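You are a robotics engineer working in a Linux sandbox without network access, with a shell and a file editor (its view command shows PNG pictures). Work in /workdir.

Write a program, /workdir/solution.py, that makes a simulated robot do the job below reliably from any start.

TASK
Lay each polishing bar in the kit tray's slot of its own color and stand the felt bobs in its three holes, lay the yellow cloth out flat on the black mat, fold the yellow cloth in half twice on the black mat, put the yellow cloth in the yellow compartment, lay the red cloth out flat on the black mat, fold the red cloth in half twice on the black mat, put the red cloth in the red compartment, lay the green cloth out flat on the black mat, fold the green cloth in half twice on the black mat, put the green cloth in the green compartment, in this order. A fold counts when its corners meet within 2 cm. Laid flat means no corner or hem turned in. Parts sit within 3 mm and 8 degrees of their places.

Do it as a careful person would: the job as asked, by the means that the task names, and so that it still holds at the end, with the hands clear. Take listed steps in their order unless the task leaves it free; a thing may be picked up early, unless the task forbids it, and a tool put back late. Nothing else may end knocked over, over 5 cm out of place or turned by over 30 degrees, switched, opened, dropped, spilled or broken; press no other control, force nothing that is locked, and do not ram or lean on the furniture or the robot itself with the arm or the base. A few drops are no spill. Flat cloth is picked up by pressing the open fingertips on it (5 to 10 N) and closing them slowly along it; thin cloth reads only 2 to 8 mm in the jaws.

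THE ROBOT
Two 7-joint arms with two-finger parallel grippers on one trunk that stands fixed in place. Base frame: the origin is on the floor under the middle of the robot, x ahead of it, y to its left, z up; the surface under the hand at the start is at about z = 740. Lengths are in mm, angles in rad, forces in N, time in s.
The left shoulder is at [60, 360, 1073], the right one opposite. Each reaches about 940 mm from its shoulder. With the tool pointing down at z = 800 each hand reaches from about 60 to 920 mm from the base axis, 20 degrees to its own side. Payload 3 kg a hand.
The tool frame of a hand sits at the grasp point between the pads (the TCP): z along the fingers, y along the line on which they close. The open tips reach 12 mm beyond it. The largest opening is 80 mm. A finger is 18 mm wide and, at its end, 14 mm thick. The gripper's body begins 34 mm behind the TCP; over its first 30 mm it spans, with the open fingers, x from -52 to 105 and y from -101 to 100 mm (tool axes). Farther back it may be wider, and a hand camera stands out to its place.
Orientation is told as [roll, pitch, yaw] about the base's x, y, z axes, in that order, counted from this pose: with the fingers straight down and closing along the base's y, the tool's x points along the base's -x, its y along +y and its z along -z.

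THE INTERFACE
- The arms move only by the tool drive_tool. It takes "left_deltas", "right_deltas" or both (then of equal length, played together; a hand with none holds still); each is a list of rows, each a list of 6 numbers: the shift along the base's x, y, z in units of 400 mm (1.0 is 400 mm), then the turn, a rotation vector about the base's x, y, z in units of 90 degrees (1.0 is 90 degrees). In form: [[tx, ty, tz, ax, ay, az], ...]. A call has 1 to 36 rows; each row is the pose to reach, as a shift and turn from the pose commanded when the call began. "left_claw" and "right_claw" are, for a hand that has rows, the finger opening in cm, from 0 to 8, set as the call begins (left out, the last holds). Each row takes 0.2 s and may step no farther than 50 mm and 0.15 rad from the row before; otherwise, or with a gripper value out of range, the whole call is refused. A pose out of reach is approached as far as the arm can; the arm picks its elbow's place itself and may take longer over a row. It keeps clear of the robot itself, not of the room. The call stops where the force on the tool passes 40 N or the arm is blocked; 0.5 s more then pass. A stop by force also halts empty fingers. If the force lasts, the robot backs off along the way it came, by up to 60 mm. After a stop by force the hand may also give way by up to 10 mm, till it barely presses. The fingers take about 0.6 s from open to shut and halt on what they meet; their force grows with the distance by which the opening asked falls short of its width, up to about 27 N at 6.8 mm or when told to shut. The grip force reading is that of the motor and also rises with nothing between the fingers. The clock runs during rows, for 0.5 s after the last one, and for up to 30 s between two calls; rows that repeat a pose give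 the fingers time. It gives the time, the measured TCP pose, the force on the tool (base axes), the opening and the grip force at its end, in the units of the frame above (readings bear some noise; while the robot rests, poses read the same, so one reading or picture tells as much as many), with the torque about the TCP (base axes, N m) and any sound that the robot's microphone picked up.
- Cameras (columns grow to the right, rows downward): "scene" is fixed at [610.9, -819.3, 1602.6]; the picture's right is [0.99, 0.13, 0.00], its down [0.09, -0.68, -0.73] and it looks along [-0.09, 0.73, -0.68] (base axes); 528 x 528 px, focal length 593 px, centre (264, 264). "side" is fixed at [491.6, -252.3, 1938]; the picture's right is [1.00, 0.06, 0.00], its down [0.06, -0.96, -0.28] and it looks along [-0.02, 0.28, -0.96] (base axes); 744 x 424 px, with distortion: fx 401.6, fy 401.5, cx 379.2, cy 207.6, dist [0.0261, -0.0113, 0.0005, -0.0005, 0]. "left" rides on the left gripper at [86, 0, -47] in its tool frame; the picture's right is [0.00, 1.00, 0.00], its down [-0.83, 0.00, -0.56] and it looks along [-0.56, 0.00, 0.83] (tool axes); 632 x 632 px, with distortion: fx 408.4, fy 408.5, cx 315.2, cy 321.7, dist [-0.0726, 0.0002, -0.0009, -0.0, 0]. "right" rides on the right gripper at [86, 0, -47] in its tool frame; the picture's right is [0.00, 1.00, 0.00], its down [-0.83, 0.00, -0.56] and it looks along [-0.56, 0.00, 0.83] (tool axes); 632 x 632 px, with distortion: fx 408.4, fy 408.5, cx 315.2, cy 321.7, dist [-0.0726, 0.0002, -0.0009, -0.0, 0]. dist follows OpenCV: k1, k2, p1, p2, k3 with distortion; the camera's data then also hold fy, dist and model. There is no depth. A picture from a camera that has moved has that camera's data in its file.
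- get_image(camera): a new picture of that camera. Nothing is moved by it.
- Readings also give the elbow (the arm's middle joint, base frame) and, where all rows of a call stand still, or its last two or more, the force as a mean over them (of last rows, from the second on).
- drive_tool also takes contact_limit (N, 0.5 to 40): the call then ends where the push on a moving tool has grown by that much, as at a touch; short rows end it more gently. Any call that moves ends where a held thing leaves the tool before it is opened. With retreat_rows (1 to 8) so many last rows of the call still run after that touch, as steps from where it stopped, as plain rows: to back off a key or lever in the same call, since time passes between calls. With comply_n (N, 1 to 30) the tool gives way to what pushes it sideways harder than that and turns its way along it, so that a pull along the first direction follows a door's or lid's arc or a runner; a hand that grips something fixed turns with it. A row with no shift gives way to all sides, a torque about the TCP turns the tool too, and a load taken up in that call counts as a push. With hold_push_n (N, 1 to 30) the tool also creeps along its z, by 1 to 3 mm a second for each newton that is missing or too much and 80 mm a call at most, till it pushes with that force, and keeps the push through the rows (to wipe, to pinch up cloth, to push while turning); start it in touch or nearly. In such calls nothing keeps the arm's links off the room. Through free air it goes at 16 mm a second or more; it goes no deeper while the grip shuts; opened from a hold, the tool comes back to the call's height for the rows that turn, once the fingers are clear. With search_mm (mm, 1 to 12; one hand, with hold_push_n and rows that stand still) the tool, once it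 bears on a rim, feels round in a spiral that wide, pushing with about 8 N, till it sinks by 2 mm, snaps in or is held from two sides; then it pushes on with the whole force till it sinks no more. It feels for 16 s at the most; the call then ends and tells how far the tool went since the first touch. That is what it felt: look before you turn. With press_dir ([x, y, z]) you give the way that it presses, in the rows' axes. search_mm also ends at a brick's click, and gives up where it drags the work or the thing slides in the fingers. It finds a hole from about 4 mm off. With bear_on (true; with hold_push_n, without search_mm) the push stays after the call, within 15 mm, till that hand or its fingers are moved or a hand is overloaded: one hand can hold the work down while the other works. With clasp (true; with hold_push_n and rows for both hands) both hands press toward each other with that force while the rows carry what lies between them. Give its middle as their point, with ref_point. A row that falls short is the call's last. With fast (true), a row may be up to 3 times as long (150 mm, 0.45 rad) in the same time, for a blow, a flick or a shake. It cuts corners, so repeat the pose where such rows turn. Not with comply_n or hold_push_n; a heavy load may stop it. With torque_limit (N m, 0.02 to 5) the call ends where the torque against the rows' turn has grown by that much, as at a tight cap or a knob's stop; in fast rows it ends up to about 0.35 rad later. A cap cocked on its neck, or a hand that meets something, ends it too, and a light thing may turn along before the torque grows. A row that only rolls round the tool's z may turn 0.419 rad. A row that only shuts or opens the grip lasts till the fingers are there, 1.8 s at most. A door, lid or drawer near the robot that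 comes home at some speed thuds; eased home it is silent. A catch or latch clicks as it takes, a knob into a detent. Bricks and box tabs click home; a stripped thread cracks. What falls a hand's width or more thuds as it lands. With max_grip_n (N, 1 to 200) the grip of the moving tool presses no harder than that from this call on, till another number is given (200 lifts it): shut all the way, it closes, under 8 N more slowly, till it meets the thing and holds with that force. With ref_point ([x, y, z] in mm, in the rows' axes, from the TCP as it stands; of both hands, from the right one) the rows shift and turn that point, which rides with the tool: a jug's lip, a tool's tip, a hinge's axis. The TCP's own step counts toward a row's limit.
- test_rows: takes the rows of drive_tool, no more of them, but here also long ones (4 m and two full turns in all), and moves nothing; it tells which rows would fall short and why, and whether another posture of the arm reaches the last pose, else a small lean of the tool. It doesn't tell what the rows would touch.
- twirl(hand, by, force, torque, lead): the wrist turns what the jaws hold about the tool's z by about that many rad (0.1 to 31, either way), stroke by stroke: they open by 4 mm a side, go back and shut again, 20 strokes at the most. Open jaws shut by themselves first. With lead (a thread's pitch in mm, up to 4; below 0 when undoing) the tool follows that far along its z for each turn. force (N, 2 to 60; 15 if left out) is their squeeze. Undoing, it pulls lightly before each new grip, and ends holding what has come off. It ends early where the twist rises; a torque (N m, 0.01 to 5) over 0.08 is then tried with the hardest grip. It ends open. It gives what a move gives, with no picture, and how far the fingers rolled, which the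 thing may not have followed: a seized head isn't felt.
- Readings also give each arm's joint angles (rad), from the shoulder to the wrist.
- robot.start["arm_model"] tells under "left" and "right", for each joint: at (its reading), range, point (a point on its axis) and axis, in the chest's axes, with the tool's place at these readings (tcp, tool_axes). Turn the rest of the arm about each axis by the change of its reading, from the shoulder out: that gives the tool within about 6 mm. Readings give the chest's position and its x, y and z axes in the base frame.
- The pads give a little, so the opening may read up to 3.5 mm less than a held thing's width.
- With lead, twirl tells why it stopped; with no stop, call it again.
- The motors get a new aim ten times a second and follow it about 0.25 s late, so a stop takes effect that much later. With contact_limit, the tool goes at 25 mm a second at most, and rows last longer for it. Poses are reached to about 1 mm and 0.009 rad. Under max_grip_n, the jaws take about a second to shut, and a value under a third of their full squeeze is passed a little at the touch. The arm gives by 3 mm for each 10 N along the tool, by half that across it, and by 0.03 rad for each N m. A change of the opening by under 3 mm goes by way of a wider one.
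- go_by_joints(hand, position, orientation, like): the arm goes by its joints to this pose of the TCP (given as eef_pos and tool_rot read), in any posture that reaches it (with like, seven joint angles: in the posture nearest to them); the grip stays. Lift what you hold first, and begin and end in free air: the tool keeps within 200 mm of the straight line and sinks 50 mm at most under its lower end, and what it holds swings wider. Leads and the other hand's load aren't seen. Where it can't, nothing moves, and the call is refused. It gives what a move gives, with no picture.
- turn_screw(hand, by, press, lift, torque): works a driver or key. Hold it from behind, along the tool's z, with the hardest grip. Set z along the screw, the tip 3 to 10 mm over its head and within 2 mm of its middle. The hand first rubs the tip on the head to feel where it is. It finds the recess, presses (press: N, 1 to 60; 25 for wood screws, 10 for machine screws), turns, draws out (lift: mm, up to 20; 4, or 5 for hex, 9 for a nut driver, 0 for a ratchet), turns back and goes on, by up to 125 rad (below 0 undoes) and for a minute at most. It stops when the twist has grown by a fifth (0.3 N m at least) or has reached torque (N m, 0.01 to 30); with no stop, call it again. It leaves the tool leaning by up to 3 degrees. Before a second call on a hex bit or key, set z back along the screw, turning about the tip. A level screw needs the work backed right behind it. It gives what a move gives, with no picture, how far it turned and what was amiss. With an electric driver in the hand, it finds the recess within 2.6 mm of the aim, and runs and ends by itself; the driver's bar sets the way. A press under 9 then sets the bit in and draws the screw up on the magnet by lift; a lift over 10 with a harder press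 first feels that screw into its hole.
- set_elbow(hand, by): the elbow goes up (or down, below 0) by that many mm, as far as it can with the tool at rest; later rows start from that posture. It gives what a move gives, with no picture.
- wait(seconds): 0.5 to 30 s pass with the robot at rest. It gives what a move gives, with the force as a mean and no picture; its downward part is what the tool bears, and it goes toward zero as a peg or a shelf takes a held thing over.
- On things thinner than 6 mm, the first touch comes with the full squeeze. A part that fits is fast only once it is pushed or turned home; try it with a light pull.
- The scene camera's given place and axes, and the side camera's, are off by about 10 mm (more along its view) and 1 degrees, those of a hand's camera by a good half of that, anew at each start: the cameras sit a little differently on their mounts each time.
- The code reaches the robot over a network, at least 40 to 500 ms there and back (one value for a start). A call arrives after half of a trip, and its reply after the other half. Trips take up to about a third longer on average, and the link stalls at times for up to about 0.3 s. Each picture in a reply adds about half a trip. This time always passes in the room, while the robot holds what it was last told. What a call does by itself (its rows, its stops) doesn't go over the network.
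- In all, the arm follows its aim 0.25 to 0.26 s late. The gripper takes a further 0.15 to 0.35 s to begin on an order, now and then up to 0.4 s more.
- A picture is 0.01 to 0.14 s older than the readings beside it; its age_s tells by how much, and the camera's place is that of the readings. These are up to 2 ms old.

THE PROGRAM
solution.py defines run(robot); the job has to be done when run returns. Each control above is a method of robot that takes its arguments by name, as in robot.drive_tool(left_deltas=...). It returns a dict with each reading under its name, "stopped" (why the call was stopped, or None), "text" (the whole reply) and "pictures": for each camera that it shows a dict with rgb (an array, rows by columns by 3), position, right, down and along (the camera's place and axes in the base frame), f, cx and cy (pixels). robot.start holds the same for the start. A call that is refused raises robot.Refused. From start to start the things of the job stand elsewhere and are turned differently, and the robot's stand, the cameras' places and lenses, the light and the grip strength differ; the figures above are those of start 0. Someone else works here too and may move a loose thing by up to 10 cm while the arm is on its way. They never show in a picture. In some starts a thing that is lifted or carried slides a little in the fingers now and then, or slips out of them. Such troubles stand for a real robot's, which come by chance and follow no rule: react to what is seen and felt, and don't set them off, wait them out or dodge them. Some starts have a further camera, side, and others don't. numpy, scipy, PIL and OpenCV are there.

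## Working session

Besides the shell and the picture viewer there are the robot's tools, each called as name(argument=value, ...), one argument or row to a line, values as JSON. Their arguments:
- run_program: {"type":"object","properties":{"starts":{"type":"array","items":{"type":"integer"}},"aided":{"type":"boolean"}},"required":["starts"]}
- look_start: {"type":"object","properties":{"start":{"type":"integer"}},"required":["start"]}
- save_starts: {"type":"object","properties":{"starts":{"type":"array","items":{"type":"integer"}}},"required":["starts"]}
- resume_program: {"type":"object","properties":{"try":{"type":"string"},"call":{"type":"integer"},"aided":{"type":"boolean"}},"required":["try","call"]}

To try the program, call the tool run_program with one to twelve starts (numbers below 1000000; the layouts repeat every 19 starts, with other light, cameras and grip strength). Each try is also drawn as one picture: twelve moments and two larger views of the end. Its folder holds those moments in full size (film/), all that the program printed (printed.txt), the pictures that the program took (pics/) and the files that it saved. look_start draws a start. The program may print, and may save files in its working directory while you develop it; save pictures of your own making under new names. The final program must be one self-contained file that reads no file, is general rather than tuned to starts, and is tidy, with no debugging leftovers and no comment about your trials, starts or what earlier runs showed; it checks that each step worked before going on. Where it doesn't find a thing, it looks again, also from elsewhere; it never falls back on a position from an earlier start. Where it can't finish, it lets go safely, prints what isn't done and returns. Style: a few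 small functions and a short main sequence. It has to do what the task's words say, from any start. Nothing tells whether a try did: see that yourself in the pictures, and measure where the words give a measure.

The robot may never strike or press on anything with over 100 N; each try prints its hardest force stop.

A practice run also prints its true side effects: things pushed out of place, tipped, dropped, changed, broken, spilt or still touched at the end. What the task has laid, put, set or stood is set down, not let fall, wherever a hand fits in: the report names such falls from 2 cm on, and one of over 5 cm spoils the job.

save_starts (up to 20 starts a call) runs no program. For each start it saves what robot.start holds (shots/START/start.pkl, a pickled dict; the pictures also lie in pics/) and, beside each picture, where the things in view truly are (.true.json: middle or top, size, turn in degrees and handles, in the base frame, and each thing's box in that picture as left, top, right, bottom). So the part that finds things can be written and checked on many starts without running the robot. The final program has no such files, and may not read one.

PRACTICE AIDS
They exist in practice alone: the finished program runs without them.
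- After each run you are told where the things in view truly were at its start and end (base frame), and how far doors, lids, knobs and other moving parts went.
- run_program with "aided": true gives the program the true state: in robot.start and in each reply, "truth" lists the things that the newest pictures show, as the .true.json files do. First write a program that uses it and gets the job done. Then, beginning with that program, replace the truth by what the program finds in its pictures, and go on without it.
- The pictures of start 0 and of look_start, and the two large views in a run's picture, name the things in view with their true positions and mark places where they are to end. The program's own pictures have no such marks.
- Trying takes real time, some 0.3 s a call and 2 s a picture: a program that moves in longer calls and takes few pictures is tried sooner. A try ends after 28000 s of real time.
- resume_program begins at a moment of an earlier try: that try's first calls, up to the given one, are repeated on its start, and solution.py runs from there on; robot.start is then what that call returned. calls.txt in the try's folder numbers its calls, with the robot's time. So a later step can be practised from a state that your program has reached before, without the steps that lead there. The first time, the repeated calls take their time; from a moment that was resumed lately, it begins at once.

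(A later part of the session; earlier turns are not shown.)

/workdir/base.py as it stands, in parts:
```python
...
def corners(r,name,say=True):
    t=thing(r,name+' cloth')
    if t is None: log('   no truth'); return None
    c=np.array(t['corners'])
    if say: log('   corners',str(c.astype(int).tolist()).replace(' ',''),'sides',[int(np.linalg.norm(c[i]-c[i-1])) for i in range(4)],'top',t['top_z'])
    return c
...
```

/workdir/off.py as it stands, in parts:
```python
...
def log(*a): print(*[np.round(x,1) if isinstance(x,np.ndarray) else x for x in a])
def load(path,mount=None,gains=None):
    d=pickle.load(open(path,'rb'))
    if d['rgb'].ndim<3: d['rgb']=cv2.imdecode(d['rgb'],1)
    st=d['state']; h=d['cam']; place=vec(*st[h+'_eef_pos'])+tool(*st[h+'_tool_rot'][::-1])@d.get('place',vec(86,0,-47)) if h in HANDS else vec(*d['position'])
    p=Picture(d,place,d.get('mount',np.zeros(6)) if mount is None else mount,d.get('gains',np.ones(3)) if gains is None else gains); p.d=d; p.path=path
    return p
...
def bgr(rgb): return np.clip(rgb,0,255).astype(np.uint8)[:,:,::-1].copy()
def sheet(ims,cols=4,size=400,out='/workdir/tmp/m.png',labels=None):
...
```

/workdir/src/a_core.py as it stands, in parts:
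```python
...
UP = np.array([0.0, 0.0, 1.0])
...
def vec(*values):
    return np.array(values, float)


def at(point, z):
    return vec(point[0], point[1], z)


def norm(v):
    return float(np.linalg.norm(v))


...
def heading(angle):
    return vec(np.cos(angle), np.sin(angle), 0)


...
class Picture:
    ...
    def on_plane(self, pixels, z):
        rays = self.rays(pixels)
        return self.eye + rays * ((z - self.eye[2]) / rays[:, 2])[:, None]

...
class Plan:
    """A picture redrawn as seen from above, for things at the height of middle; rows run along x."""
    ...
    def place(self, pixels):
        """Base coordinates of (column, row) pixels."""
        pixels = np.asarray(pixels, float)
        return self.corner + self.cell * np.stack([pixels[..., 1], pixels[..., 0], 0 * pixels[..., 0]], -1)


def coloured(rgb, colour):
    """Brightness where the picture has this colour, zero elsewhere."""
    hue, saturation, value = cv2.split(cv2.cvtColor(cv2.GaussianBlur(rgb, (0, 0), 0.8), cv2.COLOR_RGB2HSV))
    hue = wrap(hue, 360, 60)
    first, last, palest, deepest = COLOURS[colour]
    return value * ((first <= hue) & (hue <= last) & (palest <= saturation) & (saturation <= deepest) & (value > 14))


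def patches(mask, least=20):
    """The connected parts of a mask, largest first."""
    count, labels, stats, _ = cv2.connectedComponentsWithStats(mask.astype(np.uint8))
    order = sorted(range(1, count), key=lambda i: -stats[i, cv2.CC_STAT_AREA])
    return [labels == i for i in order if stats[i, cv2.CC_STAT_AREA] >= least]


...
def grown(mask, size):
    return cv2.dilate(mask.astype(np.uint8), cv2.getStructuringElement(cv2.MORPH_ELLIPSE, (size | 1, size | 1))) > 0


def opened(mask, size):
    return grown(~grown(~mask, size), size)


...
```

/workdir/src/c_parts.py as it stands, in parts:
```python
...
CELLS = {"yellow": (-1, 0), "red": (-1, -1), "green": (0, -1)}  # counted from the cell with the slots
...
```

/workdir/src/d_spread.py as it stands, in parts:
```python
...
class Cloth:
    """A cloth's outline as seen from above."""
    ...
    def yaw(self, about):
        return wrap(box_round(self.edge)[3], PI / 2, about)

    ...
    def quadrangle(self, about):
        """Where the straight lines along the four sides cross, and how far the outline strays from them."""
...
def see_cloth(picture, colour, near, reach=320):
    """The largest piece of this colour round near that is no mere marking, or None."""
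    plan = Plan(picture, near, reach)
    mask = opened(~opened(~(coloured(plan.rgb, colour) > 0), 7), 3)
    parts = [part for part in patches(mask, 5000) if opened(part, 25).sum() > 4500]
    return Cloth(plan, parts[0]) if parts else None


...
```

```bash
cd /workdir && cat src/e_fold.py src/f_steps.py src/z_main.py exp/e16.py dev.py
```

```text
# ---------------------------------------------------------------- folding and putting away

HALF_DROP = (CLOTH - PINCH) / 2  # each half hangs this deep from a pinch on the middle line
FOLD_YAW = PI / 4  # the first fold is laid this way, so that both arms reach the second
CLAMP = 46.0  # the jaws' opening before they close over a packet's crease
LEAN = 0.15  # the hands lean apart by this much to stand close together
BARE = 13.0  # so much of the lower layer has to show before the fingers can pinch it


def fold_once(rig, mat, colour, cloth):
    """Lift the cloth by the middles of its far and near hems and lay the two halves down as one."""
    across, points = heading(cloth.yaw(0)), {}
    for hand in HANDS:
        point, out = cloth.rim(sum(cloth.corners(SIDE[hand] * across)) / 2, SIDE[hand] * across)
        points[hand] = point - (INSET - 1) * out + 2 * np.cross(UP, across)
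    yaw = bearing(points["left"] - points["right"]) - PI / 2
    pinch(rig, {hand: (point, outward(hand, yaw, -0.1)) for hand, point in points.items()}, mat[2])
    ahead = lay(rig, mat - 66 * heading(FOLD_YAW), FOLD_YAW, 1, held_span(rig) - 2, HALF_DROP, 0.1, slack=12, lead=24)
    let_go(rig, HANDS, 22 * ahead)
    cloth = view_mat(rig, mat, colour)
    if not (cloth.fits(FOLD_YAW, (113, 130), (234, 261), 18) and cloth.lies_on(mat)):
        raise Trouble("the first fold is not neat")
    return cloth


def hem_insets(picture, rim, out, reach):
    """How far inside the outline the top layer's hem runs, at places on both sides of rim; 0 where none shows."""
    places, insets = np.arange(-reach, reach, 0.5), np.arange(40, 3.5, -0.25)
    light = picture.sample(rim + places[:, None, None] * np.cross(UP, out) - np.outer(insets, out)).max(axis=2)
    light = gaussian_filter1d(np.log(light + 5), 3, axis=0)
    sharp, broad = (-4 * gaussian_filter1d(light, blur, axis=1, order=1) for blur in (2.5, 12))
    edges = sharp - np.maximum(broad, 0) > 0.035
    return np.where(edges.any(axis=1), insets[edges.argmax(axis=1)] - 0.7, 0)


def view_hem(rig, colour, hem, out):
    """Where the cloth's outline passes near hem, and how much of the lower layer shows there."""
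    travel(rig, "right", hem + 100 * UP, outward("right", bearing(out) + PI / 2, -LEAN), hem[2] + 100, jaws=PINCH, rest=2)
    picture = rig.look("right")
    cloth = see_cloth(picture, colour, hem, 80)
    if not cloth:
        raise Trouble("the cloth is not on the mat")
    hem, out = cloth.rim(hem, out, 36)
    return hem, np.percentile(hem_insets(picture, hem, out, 38), 25)


def bare_lower_hem(rig, mat, colour, hem, out):
    """Push the upper layer back from the middle of the open side; gives where to pinch the lower one alone."""
    axes = outward("right", bearing(out) + PI / 2)
    for _ in range(5):
        hem, bare = view_hem(rig, colour, hem, out)
        log('BARED', 0, 0, float(bare))
        if bare > BARE:
            return hem + np.clip(17 - bare, 1, 3.5) * out
        touch(rig, {"right": (hem - (22 + bare) * out, axes)}, mat[2] + LAYER, PINCH + 12, 4)
        slide(rig, {"right": (hem - (22 + BARE + 5) * out, axes)}, 4, 3)
        lift(rig, ["right"], 20)
    raise Trouble("the upper layer does not give way")


def sags(rig, colour, out):
    """Whether a layer hangs loose under the right hand's fingers."""
    below = rig.tcp("right") - (TIP + np.arange(15, 25))[:, None, None] * UP + np.outer(np.arange(-5, 6), np.cross(UP, out))
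    share = (coloured(rig.look("right").sample(below), colour) > 0).mean()
    log('UNDER', float(share))
    return share > 0.66


def fold_again(rig, mat, colour, cloth):
    """Lift the folded cloth by the middles of its crease and of its lower hem and lay the two halves down as one."""
    out = -heading(cloth.yaw(FOLD_YAW))
    hem, out = cloth.rim(sum(cloth.corners(out)) / 2 - 2 * np.cross(UP, out), out, 50)
    crease, yaw = cloth.rim(hem - CLOTH / 2 * out, -out, 40)[0], bearing(out) + PI / 2
    hem = bare_lower_hem(rig, mat, colour, at(hem, mat[2] + LAYER / 2), out)
    holds = {"left": (crease + 5 * out, outward("left", yaw, -LEAN)), "right": (hem, outward("right", yaw))}
    pinch(rig, holds, mat[2] + LAYER / 2)
    rig.move({hand: [pose] for hand, pose in
              pair(at(sum(map(rig.tcp, HANDS)) / 2, mat[2] + 64), yaw, held_span(rig), LEAN).items()}, step=15, rest=1)
    if sags(rig, colour, out):
        raise Trouble("the fingers missed the lower layer")
    ahead = lay(rig, mat + vec(-45, 12, 0), 0, 1, held_span(rig) + 1, HALF_DROP, LEAN, slack=8, lead=30,
                ending=((-18, 48), (14, 21)))
    let_go(rig, HANDS, 22 * ahead)
    cloth = view_mat(rig, mat, colour)
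    peek(rig, 'PACKET', cloth)
    if not cloth.is_packet():
        raise Trouble("the second fold is not neat")
    return cloth


def clamp_crease(rig, mat, cloth):
    """Close the right hand over the packet's far crease: one finger stands still on top, the other skims the mat."""
    ahead, force = heading(cloth.yaw(0)), 4
    edge, out = cloth.rim(sum(cloth.corners(ahead)) / 2, ahead)

    def pose(gap):
        roll = spin(SKIM / (gap + 14) * np.cross(UP, out))
        return at(edge - (CLAMP - 4 - gap / 2) * out, rig.tcp("right")[2]), roll @ outward("right", bearing(out))

    touch(rig, {"right": pose(CLAMP)}, mat[2] + 1.5, CLAMP, force)
    log('LEVER', SKIM, 1000 * np.cross(UP, rig.state["right_ft_torque"]) @ out / force, rig.tcp('right')[2])
    for gap in np.linspace(CLAMP, 0, 8)[1:]:
        rig.follow({"right": [pose(max(gap, 4))]}, step=2.5, jaws=gap, hold_push_n=force)
    for _ in range(3):
        rig.stay(["right"], jaws=0)
        lift(rig, ["right"], 2.5)
        log('CLAMP', rig.width('right'))
        if rig.width("right") < 7.5:
            break
        rig.stay(["right"], jaws=20)
    rig.stay(["right"], jaws=0)
    peek(rig, 'C')
    lift(rig, ["right"], 25)
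    if rig.width("right") < 0.7:
        raise Trouble("the fingers missed the folded cloth")


def put_away(rig, mat, colour, cloth):
    """Lift the packet by its crease and lay it into its compartment, its hems trailing over the near wall."""
    tray = find_tray(rig, "right", mat)
    floor, ahead, depth = tray.floors[colour], heading(tray.yaw), CLOTH / 2 - CLAMP + 6
    clamp_crease(rig, mat, cloth)
    way = [(floor + along * ahead + up * UP, spin(tilt * np.cross(UP, ahead)) @ outward("right", tray.yaw))
           for along, up, tilt in ((-102, depth + 95, 0.25), (-102, depth + 40, 0.25), (-72, depth + 22, 0.25),
                                   (depth - 98, 62, 0.2), (depth - 58, 24, 0))]
    rig.go("right", at(rig.tcp("right") - 40 * ahead, way[0][0][2]), outward("right", tray.yaw), step=25, ease=True, rest=1)
    peek(rig, 'HANG')
    rig.go("right", *way[0], step=25, ease=True, rest=2)
    rig.move({"right": way[1:]}, step=15, ease=True)
    let_go(rig, ["right"], 10 * ahead)
    rig.go("right", *rig.viewpoint("right", floor, 330, tool(0, 0.55)), jaws=80, rest=1)
    plan = Plan(rig.look("right"), floor + 6 * UP, 100)
    parts = patches(opened(coloured(plan.rgb, colour) > 0, 17), 8000)
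    peek(rig, 'STOWED', parts and Cloth(plan, parts[0]))
    if not parts:
        raise Trouble("the cloth does not lie in its compartment")


def pack_cloth(rig, mat, colour):
    cloth = lay_flat(rig, mat, colour)
    cloth = fold_once(rig, mat, colour, cloth)
    cloth = fold_again(rig, mat, colour, cloth)
    put_away(rig, mat, colour, cloth)


# ---------------------------------------------------------------- the job

def free_hands(rig, mat):
    """Lay down on the mat whatever cloth the hands still hold, and bring both to rest."""
    holders = [hand for hand in HANDS if 0.6 < rig.width(hand) < 12 and rig.state[hand + "_grip_force"] > 4]
    lift(rig, HANDS, 15)
    for hand in HANDS:
        if hand not in holders:
            rig.stay([hand], jaws=50)
            park(rig, hand)
    if holders:
        height = max(mat[2] + 300, *(rig.tcp(hand)[2] for hand in holders))
        places = pair(mat, 0, 150 * (len(holders) - 1))
        rig.move({hand: [(at(rig.tcp(hand), height), None), (at(places[hand][0], height), outward(hand)),
                         (places[hand][0] + 45 * UP, None)] for hand in holders}, step=35, ease=True)
        let_go(rig, holders)
    for hand in HANDS:
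        park(rig, hand)


def recover(rig, mat):
    for _ in range(3):
        try:
            return free_hands(rig, mat)
        except Trouble as trouble:
            print(f"clearing the hands: {trouble}")
            log('TROUBLE2', str(trouble)[:150])


def attempt(rig, mat, name, step, thing, tries):
    """Run a step until it works; tells whether it did."""
    for _ in range(tries):
        try:
            step(rig, mat, thing)
            print(f"{name}: done")
            return True
        except (Trouble, ValueError) as trouble:
            print(f"{name}: {trouble}")
            log('TROUBLE', step.__name__, thing, str(trouble)[:150])
            recover(rig, mat)
    return False


def set_up(rig):
    """The middle of the mat, once the cameras are calibrated on it, or None."""
    for _ in range(3):
        try:
            return calibrate(rig)
        except Trouble as trouble:
            print(f"looking at the mat: {trouble}")
    return None


def run(robot):
    steps = [(f"laying the {colour} bar", lay_bar, colour, 6) for colour in BAR_COLOURS]
    steps += [(f"standing bob {hole + 1}", stand_bob, hole, 6) for hole in range(3)]
    steps += [(f"packing the {colour} cloth", pack_cloth, colour, 7) for colour in CELLS]
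    rig = Rig(robot)
    mat = set_up(rig)
    if mat is not None:
        while steps and attempt(rig, mat, *steps[0]):
            steps.pop(0)
        recover(rig, mat)
    print("not done: " + ", ".join(name for name, *_ in steps) if steps else "the kit is packed")
class Stop(BaseException): pass
CAP=790; SKIM=1.2
_dt=Spy.drive_tool
def _dt2(s,**kw):
    if s.last['t']>CAP: raise Stop()
    return _dt(s,**kw)
Spy.drive_tool=_dt2
def two(rig,mid):
    for d,t in ((vec(-40,-40,0),-PI/4),(vec(-45,30,0),-PI/2-.2)):
        rig.go('right',*rig.viewpoint('right',mid+d,200,outward('right',t,0.1)),jaws=80,rest=1); rig.look('right')
def peek(rig,tag,x=None):
    if tag in('C',): rig.look('right')
    elif tag=='HANG': log('HANGW',rig.width('right')); rig.look('right')
    elif tag=='STOWED':
        if x: log('STOWED %.3f'%x.share,*box_round(x.edge)); two(rig,x.middle)
    elif tag=='PACKET': two(rig,x.middle)
def run(robot):
    global SKIM,CLAMP
    robot=Spy(robot); rig=Rig(robot); w=which(robot); log('layout',w)
    try:
        mat=calibrate(rig); log('mat',mat); n=w
        find_tray(rig,'right',mat)
        order=[('red','green','green','red'),('yellow','yellow','red','green'),('red','red','green','green'),('green','green','red','red')][w%4]
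        if w==15: order=('red','red','green','green')
        for c in order:
            for k in range(4):
                if rig.state['t']>CAP-215: raise Stop()
                SKIM,CLAMP=((1.2,44),(2.0,52),(2.0,44),(1.2,52))[(n+w//4)%4]; n+=1
                log('VARIANT',c,SKIM,CLAMP)
                ok=attempt(rig,mat,c,pack_cloth,c,1)
                if ok: break
            log('DONE',c,ok)
            if not ok: break
    except Stop: log('CAP')
    except Exception: log(traceback.format_exc())


# ---------------------------------------------------------------- DEV
import time, pickle, traceback
def log(*a):
    with open('log.txt','a') as f: print(*[str(np.round(x.astype(float),1).tolist()).replace(' ','') if isinstance(x,np.ndarray) else ('%.2f'%x if isinstance(x,float) else x) for x in a],file=f)
class Spy:
    def __init__(s,robot):
        s._r=robot; s.start=robot.start; s.Refused=robot.Refused; s.last=robot.start; s.n=0; s.k=0; s.t0=time.time()
    def _who(s):
        return '/'.join(f.name for f in traceback.extract_stack()[:-2] if f.name not in('drive','follow','move','go','stay','look','wait','run','<module>','_run','<lambda>','<dictcomp>','<listcomp>','_dt2','attempt','pack_cloth','lay_flat') and f.filename==traceback.extract_stack()[-1].filename)[-48:]
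    def drive_tool(s,**kw):
        L=s.last=s._r.drive_tool(**kw); hs=[h for h in HANDS if h+'_deltas' in kw]
        log('t%.0f'%L['t'],s._who(),'n%d'%len(kw[hs[0]+'_deltas']),*['%s%s F%s w%s g%.0f'%(h[0],str(np.round(L[h+'_eef_pos'],1).tolist()).replace(' ',''),str(np.round(L[h+'_wrist_force']).astype(int).tolist()).replace(' ',''),L[h+'_width'],L[h+'_grip_force'])+(' T%s'%str(np.round(100*np.array(L[h+'_ft_torque'])@tool(*L[h+'_tool_rot'][::-1])).astype(int).tolist()[:2]).replace(' ','') if 'hold_push_n' in kw else '') for h in hs],(L['stopped'] or '')[:100],*[l[:200] for l in L['text'].split('\n') if not l.startswith(('left_','right_','left j','right j','t:','chest','stopped','stops so'))])
        return L
    def wait(s,**kw):
        s.last=s._r.wait(**kw); return s.last
    def test_rows(s,**kw):
        r=s._r.test_rows(**kw); log('test',r['text'][:200]); return r
    def get_image(s,camera):
        r=s._r.get_image(camera=camera); s.n+=1
        p=dict(r['pictures'][camera]); p['truth']=r.get('truth'); p['state']={k:v for k,v in s.last.items() if k not in('pictures','truth','text')}; p['cam']=camera; p['who']=s._who()
        p['rgb']=cv2.imencode('.png',p['rgb'])[1]
        if RIG and camera in HANDS: p['mount']=RIG[0].mount[camera]; p['gains']=RIG[0].gains[camera]; p['place']=RIG[0].camera[camera][0]
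        pickle.dump(p,open('s%03d.pkl'%s.n,'wb')); log('  pic',s.n,camera,p['who'])
        return r
    def __getattr__(s,k): return getattr(s._r,k)
RIG=[]
_init=Rig.__init__
def _init2(self,robot):
    _init(self,robot); RIG[:]=[self]
Rig.__init__=_init2
def seed(robot):
    return int(abs(robot.start['left_eef_pos'][0])*10)
def which(robot):
    return min(IDS,key=lambda s:abs(IDS[s]-robot.start['left_eef_pos'][0]))
IDS={0: 564.2, 1: 460.8, 2: 507.4, 3: 591.9, 4: 500.1, 5: 537.1, 6: 498.7, 7: 587.8, 8: 592.0, 9: 498.0, 10: 444.6, 11: 512.4, 12: 453.9, 13: 481.7, 14: 437.4, 15: 452.8, 16: 461.4, 17: 487.4, 18: 426.4}

def truth(rig,name):
    T=[t for t in rig.robot.last.get('truth') or [] if name in t['name'] and 'centre' in t]
    return ' '.join('%s%s/%s/%s'%(t['name'][:2],[int(x) for x in t['centre']],int(t.get('yaw',0)),t.get('tilt')) for t in T).replace(', ',',')
def peek(rig,tag,cloth=None):
    if tag in('HELD','RESULT'):
        h='left' if rig.tcp('left')[2]<rig.tcp('right')[2] else 'right'
        if rig.robot.start.get('truth') is not None:
            r=rig.robot.get_image(camera=h); rig.robot.last=dict(rig.robot.last,truth=r.get('truth')); log(tag,rig.tcp(h),truth(rig,'polishing bar' if h=='left' else 'bob'))
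    if tag=='Q':
        lift(rig,HANDS,35); rig.look('right')
    if tag=='PACKET':
        for c,t in zip(cloth.corners(vec(-1,0,0))[::-1][:1],(-PI/4,)):
            rig.go('right',*rig.viewpoint('right',c+vec(10,25,0),175,outward('right',t,-.1)),jaws=80,rest=1); rig.look('right')
```

```bash
cd /workdir && cat tmp/neat.py tmp/pk.py tmp/pw.py off.py; cat tmp/mock.py tmp/mock_shapes.py; ls runs | tail -15
```

```text
from off import *
import sys
def hem_insets(picture, rim, out, places):
    inset = np.arange(40, 3.5, -0.25)
    light = np.log(5 + picture.sample(rim + places[:, None, None] * np.cross(UP, out) - inset[:, None] * out).max(axis=2))
    drop = -4 * gaussian_filter1d(gaussian_filter1d(light, 3, axis=0), 2.5, axis=1, order=1)
    broad = -4 * gaussian_filter1d(gaussian_filter1d(light, 3, axis=0), 12, axis=1, order=1)
    edge = drop-np.maximum(broad,0) > TH
    return np.where(edge.any(axis=1), inset[edge.argmax(axis=1)]-.5, 0)
TH=.035
A=[a for a in pickle.load(open('tmp/pk.pkl','rb')) if sys.argv[1] in a[1]][int(sys.argv[2]):int(sys.argv[3])]
ims=[];lab=[]
def nm(im): return np.clip(im*(235/np.percentile(im,99)),0,255).astype(np.uint8)
for t,d,n in A:
    p=load(f'{d}/s{n:03d}.pkl'); mat=[vec(*eval(l.split()[1])) for l in open(d+'/log.txt') if l.startswith('mat ')][0]
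    z=mat[2]+3 if t=='P' else mat[2]+7
    near=mat if t=='P' else p.on_plane([[316,322]],z)[0]
    cs=[(c,col) for c,col in ((see_cloth(p,col,at(near,z),95 if t=='S' else 150),col) for col in CELLS) if c]
    if not cs: continue
    c,col=min(cs,key=lambda c:norm(c[0].middle-near)); mid=c.middle
    plan=Plan(p,mid,100); m0=coloured(plan.rgb,col)>0; mask=patches(opened(m0,21))[0]; top=Cloth(plan,m0&grown(mask,9))
    L=np.log(5+plan.rgb.max(axis=2)); w=(~grown(~mask,17)).astype(np.float32)
    bl=lambda s: cv2.GaussianBlur(L*w,(0,0),s)/np.maximum(cv2.GaussianBlur(w,(0,0),s),1e-3)
    rough=np.abs(bl(2)-bl(12))[w>0]
    q=load(f'{d}/s{n+1:03d}.pkl'); plan=Plan(q,mid,100); m0=coloured(plan.rgb,col)>0; cl=Cloth(plan,m0&grown(patches(opened(m0,21))[0],9))
    P=Plan(q,mid,90,.4); im=nm(bgr(P.rgb)); res=[]
    ahead=heading(top.yaw(0)); corner=cl.corners(-ahead)[0]
    for out,s in ((-ahead,-1),(-np.cross(UP,ahead),1)):
        try: rim,o=cl.rim(corner+s*35*np.cross(UP,out),out,25)
        except Trouble: res.append(99); continue
        pl=np.arange(-17,17,.5); ins=hem_insets(q,rim,o,pl); res.append(np.median(ins))
        for a,b in zip(pl[::3],ins[::3]):
            x=(rim+a*np.cross(UP,o)-b*o-P.corner)/.4; cv2.circle(im,(int(x[1]),int(x[0])),1,(255,0,0),-1)
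    im=im[::-1,::-1].copy()
    ext=[np.ptp(top.edge@v) for v in (ahead,np.cross(UP,ahead))]
    cv2.putText(im,'%.0f,%.0f L%.0fx%.0f r%.0f/%.0f'%(*res,*ext,1000*rough.std(),1000*np.percentile(rough,98)),(5,440),0,.8,(255,255,255),2)
    ims.append(im); lab.append('%s %s:%d'%(t,d[-11:].replace('start','').strip('/'),n))
sheet(ims,6,310,labels=lab)
# list packet / stowed pictures
import glob,re,sys,pickle
out=[]
for f in sorted(glob.glob('/workdir/runs/02[1-9]_start*/log.txt')):
    L=open(f).read().split('\n'); d=f.rsplit('/',1)[0]; last=None
    for i,l in enumerate(L):
        m=re.match(r'  pic (\d+) \w+ (.*)',l)
        if m:
            n=int(m[1])
            if m[2].endswith('fold_again/view_mat'): out.append(('P',d,n))
            if m[2].endswith('put_away') and L[i+1].startswith('STOWED'): out.append(('S',d,n))
pickle.dump(out,open('/workdir/tmp/pk.pkl','wb'))
for k in 'PS': print(k,' '.join('%s:%d'%(d[-11:].replace('start','').strip('/'),n) for t,d,n in out if t==k))
# packet (top, diagonal) and stowed (top, diagonal) side by side
from off import *
import sys
A=[a for a in pickle.load(open('tmp/pk.pkl','rb')) if sys.argv[1] in a[1]]
A=[(a,b) for a,b in zip(A,A[1:]+[('P',)]) if a[0]=='P'][int(sys.argv[2]):int(sys.argv[3])]
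ims=[];lab=[]
def nm(im): return np.clip(im*(235/np.percentile(im,99)),0,255).astype(np.uint8)
for a,b in A:
  L=open(a[1]+'/log.txt').read(); v=L[:L.index('  pic %d '%a[2])].split('VARIANT ')[-1].split('\n')[0].split()[1:]
  for x,ks in ((a,(0,1,2)),(b,(0,1,2))):
    if x is b and b[0]=='P':
        ims+=[ims[0]*0]*3; lab+=['']*3; continue
    t,d,n=x
    p=load(f'{d}/s{n:03d}.pkl'); mat=[vec(*eval(l.split()[1])) for l in open(d+'/log.txt') if l.startswith('mat ')][0]
    z=mat[2]+4 if t=='P' else mat[2]+8
    near=mat if t=='P' else p.on_plane([[316,322]],z)[0]
    cs=[c for c in (see_cloth(p,col,at(near,z),95 if t=='S' else 150) for col in CELLS) if c]
    m=min(cs,key=lambda c:norm(c.middle-near)).middle if t=='P' else near
    for k in ks:
        q=load(f'{d}/s{n+k:03d}.pkl') if os.path.exists(f'{d}/s{n+k:03d}.pkl') else p
        ims.append(nm(bgr(Plan(q,m,90,.4).rgb)[::-1,::-1].copy())); lab.append('%s:%d %s'%(d[-11:].replace('start','').strip('/'),n+k,','.join(v) if k==0 else ''))
sheet(ims,6,270,labels=lab)
"""offline helpers"""
import glob, pickle, os
exec(''.join(open(f).read() for f in sorted(glob.glob('/workdir/src/[a-y]_*.py'))),globals())
def log(*a): print(*[np.round(x,1) if isinstance(x,np.ndarray) else x for x in a])
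def load(path,mount=None,gains=None):
    d=pickle.load(open(path,'rb'))
    if d['rgb'].ndim<3: d['rgb']=cv2.imdecode(d['rgb'],1)
    st=d['state']; h=d['cam']; place=vec(*st[h+'_eef_pos'])+tool(*st[h+'_tool_rot'][::-1])@d.get('place',vec(86,0,-47)) if h in HANDS else vec(*d['position'])
    p=Picture(d,place,d.get('mount',np.zeros(6)) if mount is None else mount,d.get('gains',np.ones(3)) if gains is None else gains); p.d=d; p.path=path
    return p
def pics(run,who=None):
    out=[]
    for f in sorted(glob.glob(f'/workdir/runs/{run}/s[0-9]*.pkl')):
        d=pickle.load(open(f,'rb'))
        if who is None or who in d.get('who',''): out.append(load(f))
    return out
def bgr(rgb): return np.clip(rgb,0,255).astype(np.uint8)[:,:,::-1].copy()
def sheet(ims,cols=4,size=400,out='/workdir/tmp/m.png',labels=None):
    o=[]
    for i,im in enumerate(ims):
        h,w=im.shape[:2]; s=size/max(h,w); im=cv2.resize(im,(int(w*s),int(h*s)),interpolation=cv2.INTER_AREA if s<1 else cv2.INTER_CUBIC)
        c=np.zeros((size,size,3),np.uint8); c[:im.shape[0],:im.shape[1]]=im
        if labels: cv2.putText(c,str(labels[i]),(3,14),0,.5,(255,0,255),1)
        o.append(c)
    while len(o)%cols: o.append(o[0]*0)
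    cv2.imwrite(out,np.vstack([np.hstack(o[i:i+cols]) for i in range(0,len(o),cols)]))

def hsv(rgb):
    hue, saturation, value = cv2.split(cv2.cvtColor(cv2.GaussianBlur(rgb, (0, 0), 0.8), cv2.COLOR_RGB2HSV))
    return np.where(hue > 240, hue - 360, hue), saturation, value
import pickle,sys,os
src=open('/workdir/solution.py').read(); os.makedirs('/tmp/mock',exist_ok=True); os.chdir('/tmp/mock'); open('log.txt','w')
exec(compile(src,'solution.py','exec'))
import glob
class Mock:
    class Refused(Exception): pass
    def __init__(s):
        s.start=pickle.load(open(sorted(glob.glob('/workdir/shots/0/start.pkl'))[0],'rb')); s.st={k:v for k,v in s.start.items() if k!='pictures'}; s.st['text']=''; s.st['stopped']=None; s.w=2.0
    def drive_tool(s,**kw):
        st=dict(s.st)
        for h in HANDS:
            if h+'_deltas' in kw:
                R=np.array(kw[h+'_deltas'])*np.repeat([400,PI/2],3); assert 1<=len(R)<=36; P=np.vstack([np.zeros(6),R])
                assert np.linalg.norm(np.diff(P[:,:3],axis=0),axis=1).max()<=50, 'long'
                r=Rotation.from_rotvec(P[:,3:]); assert (r[1:]*r[:-1].inv()).magnitude().max()<=.15,'turn'
                st[h+'_eef_pos']=(vec(*st[h+'_eef_pos'])+R[-1,:3]).tolist()
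                ax=spin(R[-1,3:])@tool(*st[h+'_tool_rot'][::-1]); st[h+'_tool_rot']=Rotation.from_matrix(ax@np.diag([-1.,1,-1])).as_euler('xyz').tolist()
                if h+'_claw' in kw: assert 0<=kw[h+'_claw']<=8; st[h+'_width']=max(round(kw[h+'_claw']*10,1),s.w); n=len(R)
                n=len(R); h0=h
        st['stopped']='touch' if 'contact_limit' in kw else None
        if kw.get('contact_limit')==2.5 and s.w>10: st[h0+'_eef_pos'][2]+=12
        st['t']+=n*.2+.8; st['text']=' '.join('%s%s'%(h[0],np.round(st[h+'_tool_rot'],2).tolist()) for h in HANDS if h+'_deltas' in kw).replace(', ',','); s.st=st; return st
    def go_by_joints(s,hand,position,orientation,like): s.st=dict(s.st); s.st[hand+'_joint angles']=like; return s.st
    def test_rows(s,**k): return {'text':'fine'}
    def __getattr__(s,k): return lambda **kw:1/0
    def wait(s,seconds): return s.st
    def get_image(s,camera): return {'pictures':s.start['pictures']}
def rect(mid,yaw,L,W,near,reach,cell):
    class P: pass
    pl=Plan.__new__(Plan); pl.corner=near-vec(reach,reach,0); pl.cell=cell; st=np.arange(0,2*reach,cell)
    pl.points=pl.corner+np.stack(np.meshgrid(st,st,[0.],indexing='ij'),-1)[:,:,0]; q=(pl.points-mid)@spin(UP*yaw)
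    pl.rgb=np.zeros(pl.points.shape,np.float32)+100; pl.seen=np.ones(q.shape[:2],bool)
    return Cloth(pl,(np.abs(q[...,0])<L/2)&(np.abs(q[...,1])<W/2))
MAT0=vec(480,130,742.4); SH=[(0.,243,243)]
calibrate=lambda rig:MAT0.copy()
def see_cloth(p,c,near,reach=320): return rect(MAT0,*SH[0],near,reach,1.)
def see_tray(p,near): return Tray(p,{c:vec(530,-122+52*i,774) for c,i in zip(BAR_COLOURS,(-1,0,1))})
NL=[0]
def locate(rig,kinds,colour,near,wanted,what):
    NL[0]+=1; kind=kinds[NL[0]%len(kinds)]; survey(rig,kind.hand,near,lambda p,t:1,''); rig.robot._r.w=kind.width-1.5; wanted(kind,near); return [(kind,near+vec(10,10,kind.levels[0]),.1)]
Tray.filled=lambda s,k,seat:'seat_part' in [f.name for f in traceback.extract_stack()]
def lowest_tip(rig,h,c): return rig.tcp(h)-vec(0,0,310)
def wrapf(name,shape):
    f=globals()[name]
    def g(*a,**k):
        r=f(*a,**k); SH[0]=shape; return r
    globals()[name]=g
exec(open('/workdir/tmp/mock_shapes.py').read())
run(Mock())
def shape_in(name,shape,w=2.):
    f=globals()[name]
    def g(rig,*a,**k):
        rig.robot._r.w=w; L=globals()['let_go']
        def lg(*a,**k): L(*a,**k); SH[0]=shape()
        globals()['let_go']=lg
        try: return f(rig,*a,**k)
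        finally: globals()['let_go']=L
    g.__name__=name; globals()[name]=g
shape_in('lay_flat',lambda:(0.1,243,243)); shape_in('fold_once',lambda:(FOLD_YAW,126,243)); shape_in('fold_again',lambda:(0,123,126)); shape_in('put_away',lambda:(0,123,126),6.)
coloured=lambda rgb,c:np.ones(rgb.shape[:2])
which=lambda r:9 if 'parts' in sys.argv else 1
CAP=1e9
_pa=patches
def patches(m,least=20):
    if least!=600: return _pa(m,least)
    m=np.zeros(m.shape,bool); m[200:304,244:256]=1; m[200:248,232:268]=1; return [m]
_sags=sags
sags=lambda *a:_sags(*a) and False
NV=[0]
def lies_on(s,m): NV[0]+=1; return NV[0]>1
Cloth.lies_on=lies_on
_hi=hem_insets; NH=[0]
def hem_insets(*a):
    NH[0]+=1; return _hi(*a)*0+(0,10,15)[(NH[0]-1)%3]
025_start7
025_start8
025_start9
026_start0
026_start1
026_start10
026_start15
026_start17
026_start2
026_start3
026_start4
026_start5
026_start6
026_start7
026_start8
```

View /workdir/tmp/m1.png

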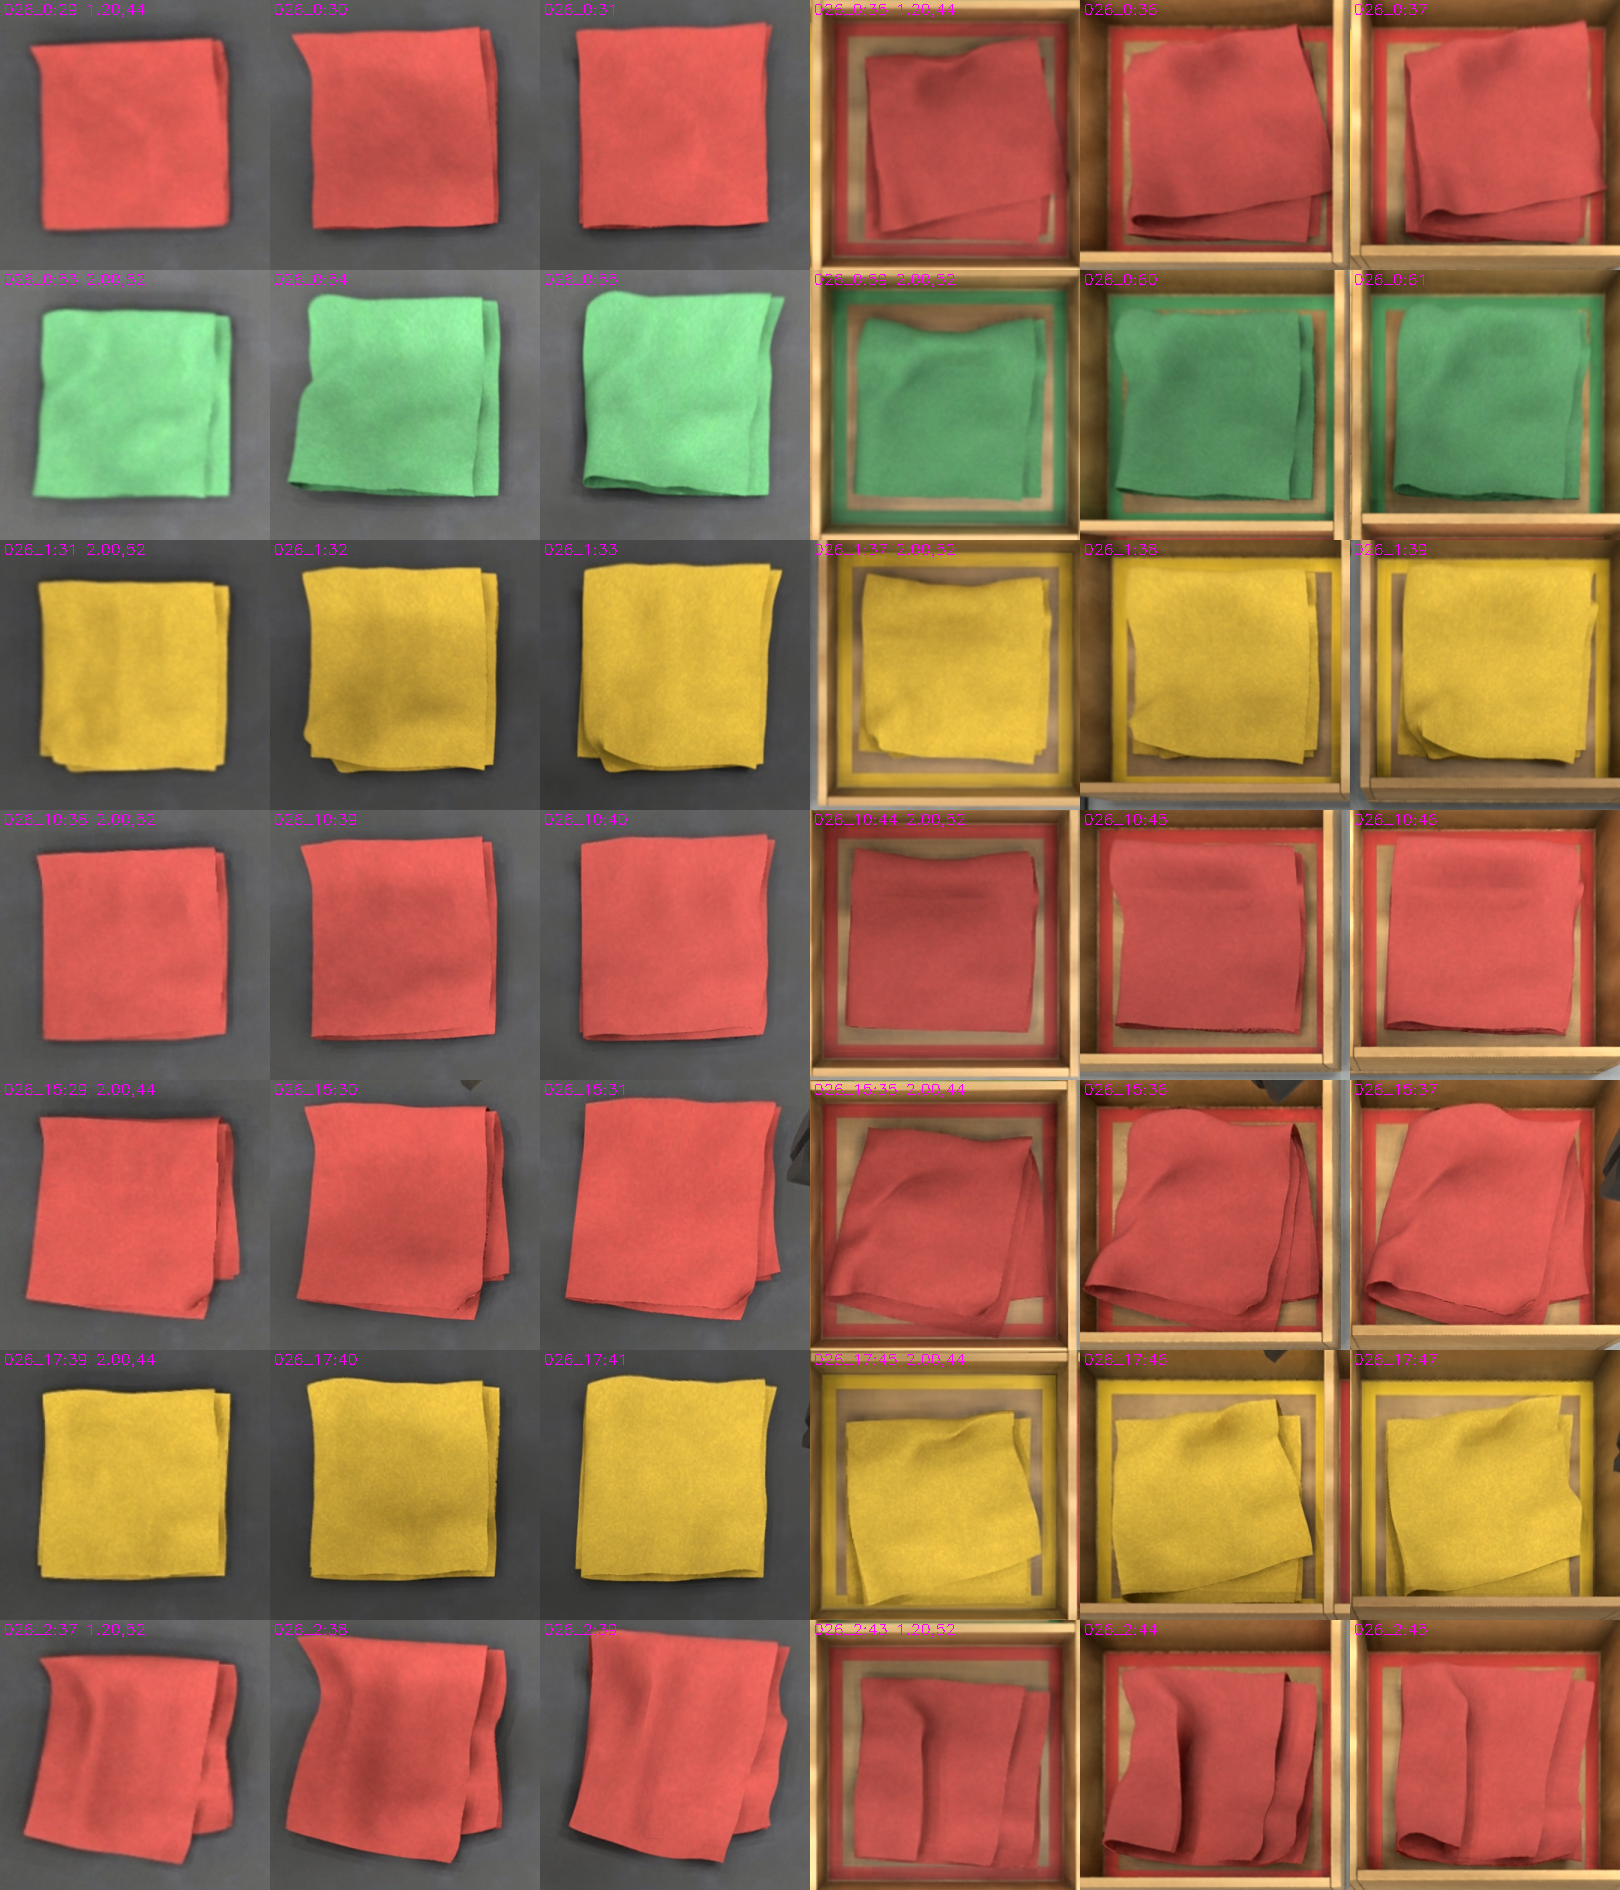

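View /workdir/tmp/m2.png

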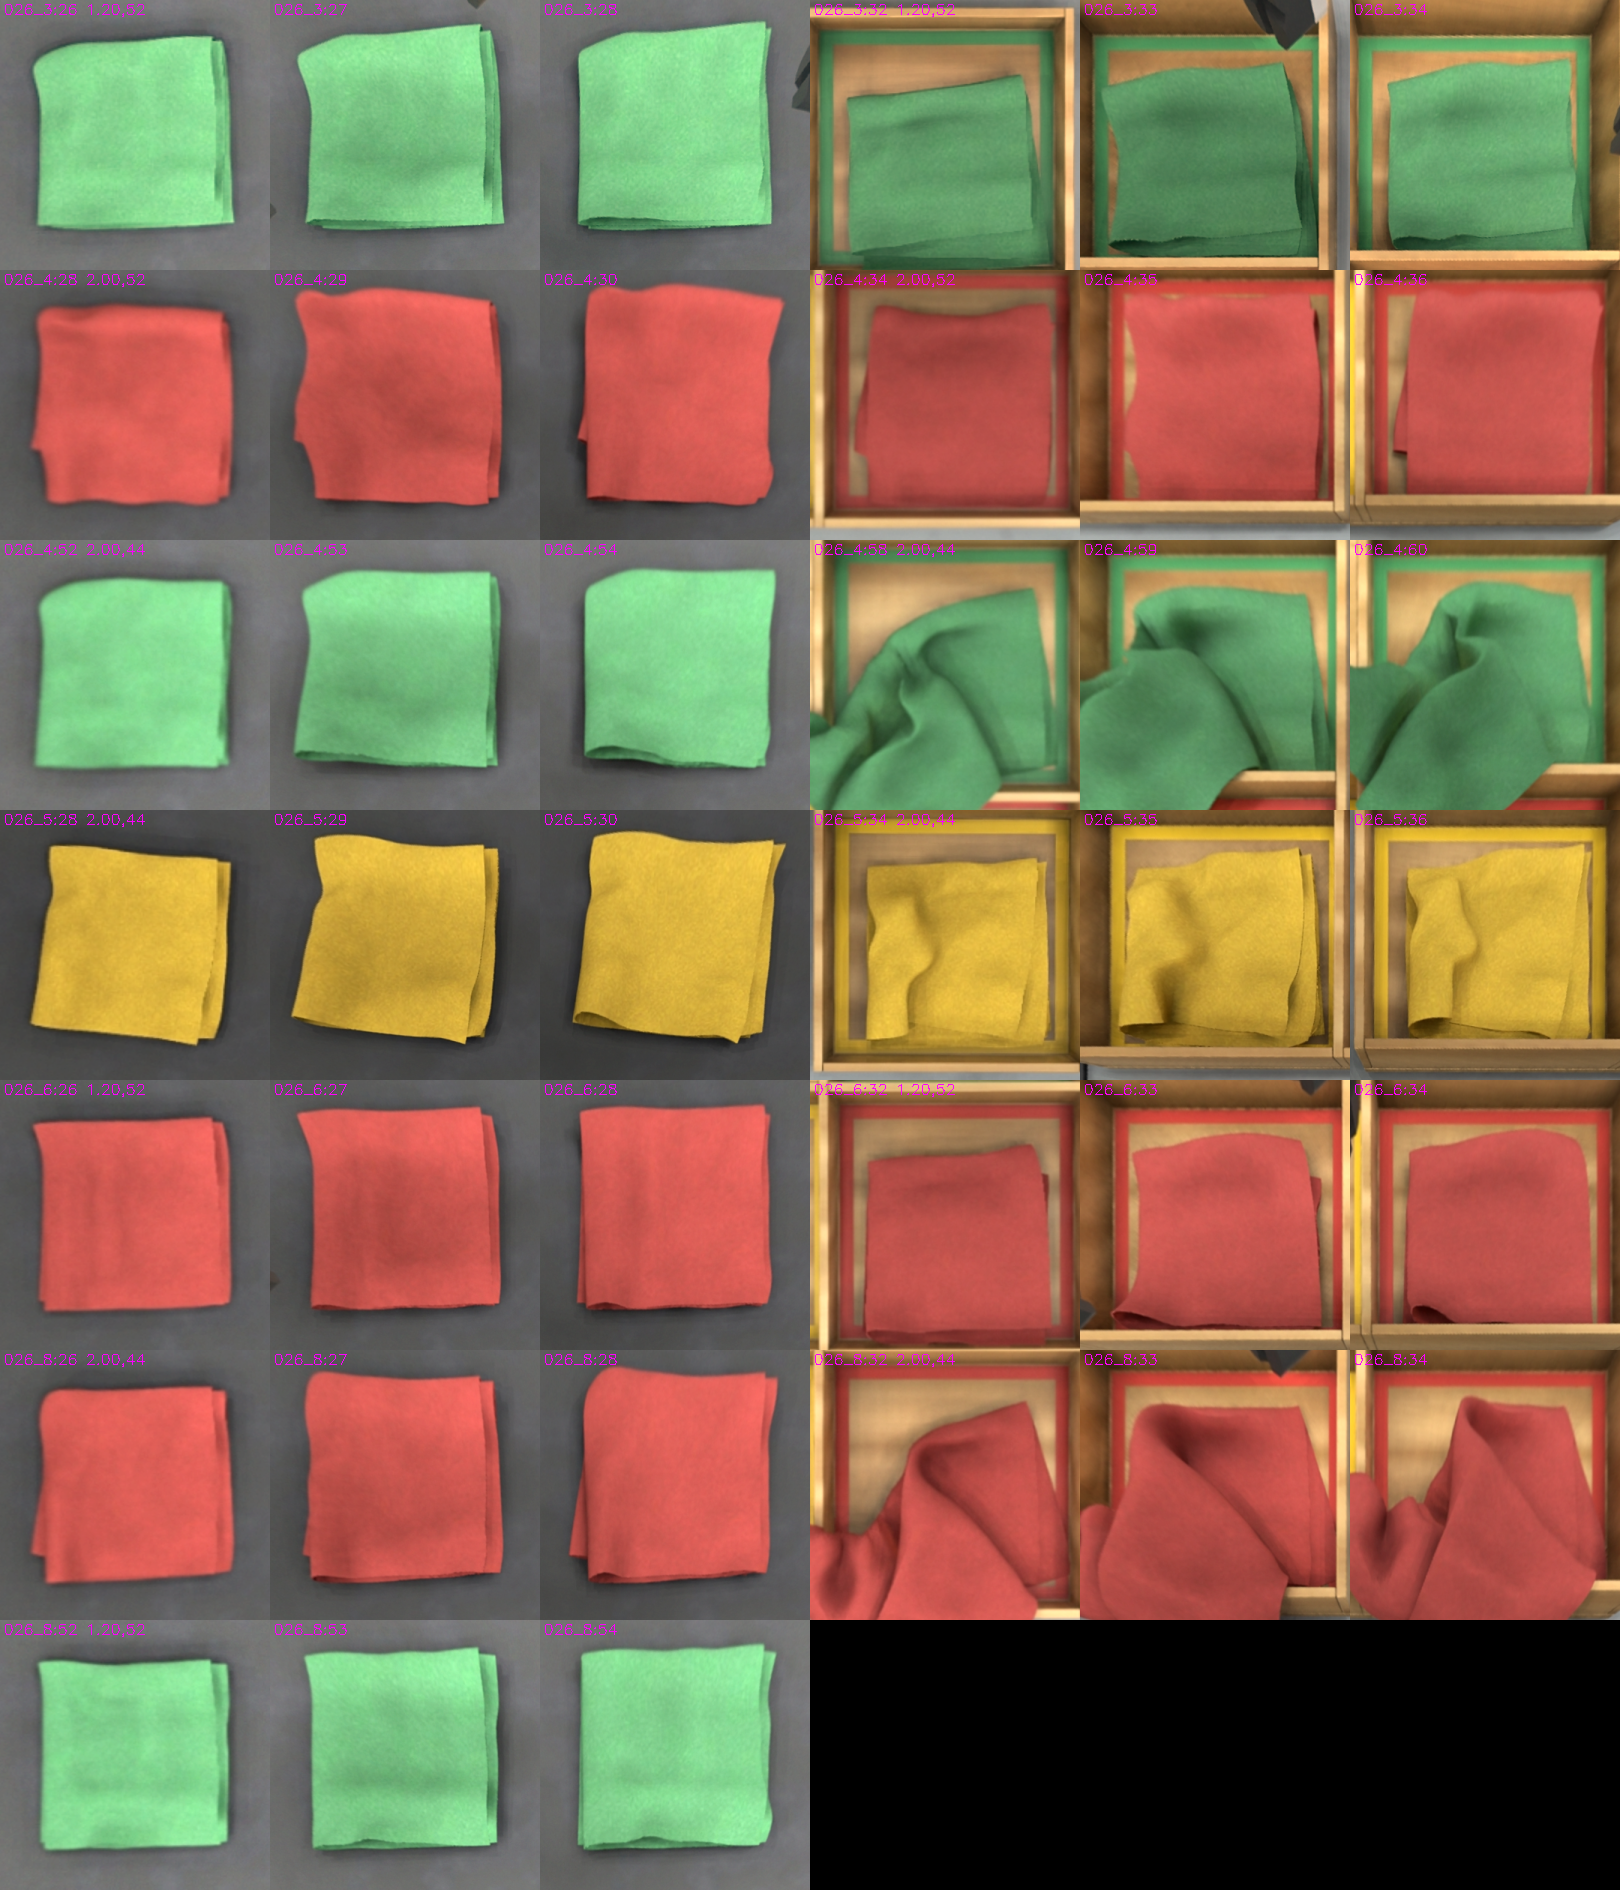

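```bash
cd /workdir && mkdir -p old/v26 && cp src/* old/v26/ && cat > tmp/neat2.py <<'E'
from off import *
import sys
A=[a for a in pickle.load(open('tmp/pk.pkl','rb')) if any(r in a[1] for r in sys.argv[1].split(',')) and a[0] in sys.argv[2]]
ims=[];lab=[]
def nm(im): return np.clip(im*(235/np.percentile(im,99)),0,255).astype(np.uint8)
for t,d,n in A:
    p=load(f'{d}/s{n:03d}.pkl'); mat=[vec(*eval(l.split()[1])) for l in open(d+'/log.txt') if l.startswith('mat ')][0]
    z=mat[2]+3 if t=='P' else mat[2]+7
    near=mat if t=='P' else p.on_plane([[316,322]],z)[0]
    cs=[(c,col) for c,col in ((see_cloth(p,col,at(near,z),95 if t=='S' else 150),col) for col in CELLS) if c]
    if not cs: continue
    c,col=min(cs,key=lambda c:norm(c[0].middle-near)); mid=c.middle
    plan=Plan(p,mid,100); m0=coloured(plan.rgb,col)>0; mask=patches(opened(m0,21))[0]; top=Cloth(plan,m0&grown(mask,9)) if t=='S' else c
    tips=top.plan.place(np.argwhere(top.mask&~grown(opened(top.mask,17),3))[:,::-1])
    ahead=heading(top.yaw(0)); cs=top.corners(ahead)+top.corners(-ahead)
    tips=tips[(tips-top.middle)@ahead<0]
    poke=cdist(tips,cs).min(axis=1).max() if len(tips) else 0
    P=Plan(p,mid,90,.5); im=nm(bgr(P.rgb))
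    for x in tips: x=(x-P.corner)/.5; cv2.circle(im,(int(x[1]),int(x[0])),2,(255,0,0),-1)
    im=im[::-1,::-1].copy()
    try: stray=top.quadrangle(0)[1]
    except Trouble: stray=99
    ext=[np.ptp(top.edge@v) for v in (ahead,np.cross(UP,ahead))]
    cv2.putText(im,'p%.0f s%.0f %.0fx%.0f %.3f'%(poke,stray,*ext,top.share),(5,350),0,.75,(255,255,255),2)
    ims.append(im); lab.append('%s %s:%d'%(t,d[-11:].replace('start','').strip('/'),n))
sheet(ims,8,220,labels=lab)
E
python3 tmp/pk.py >/dev/null; ./py tmp/neat2.py 023,024,025,026 P
```

```text
(no output)
```

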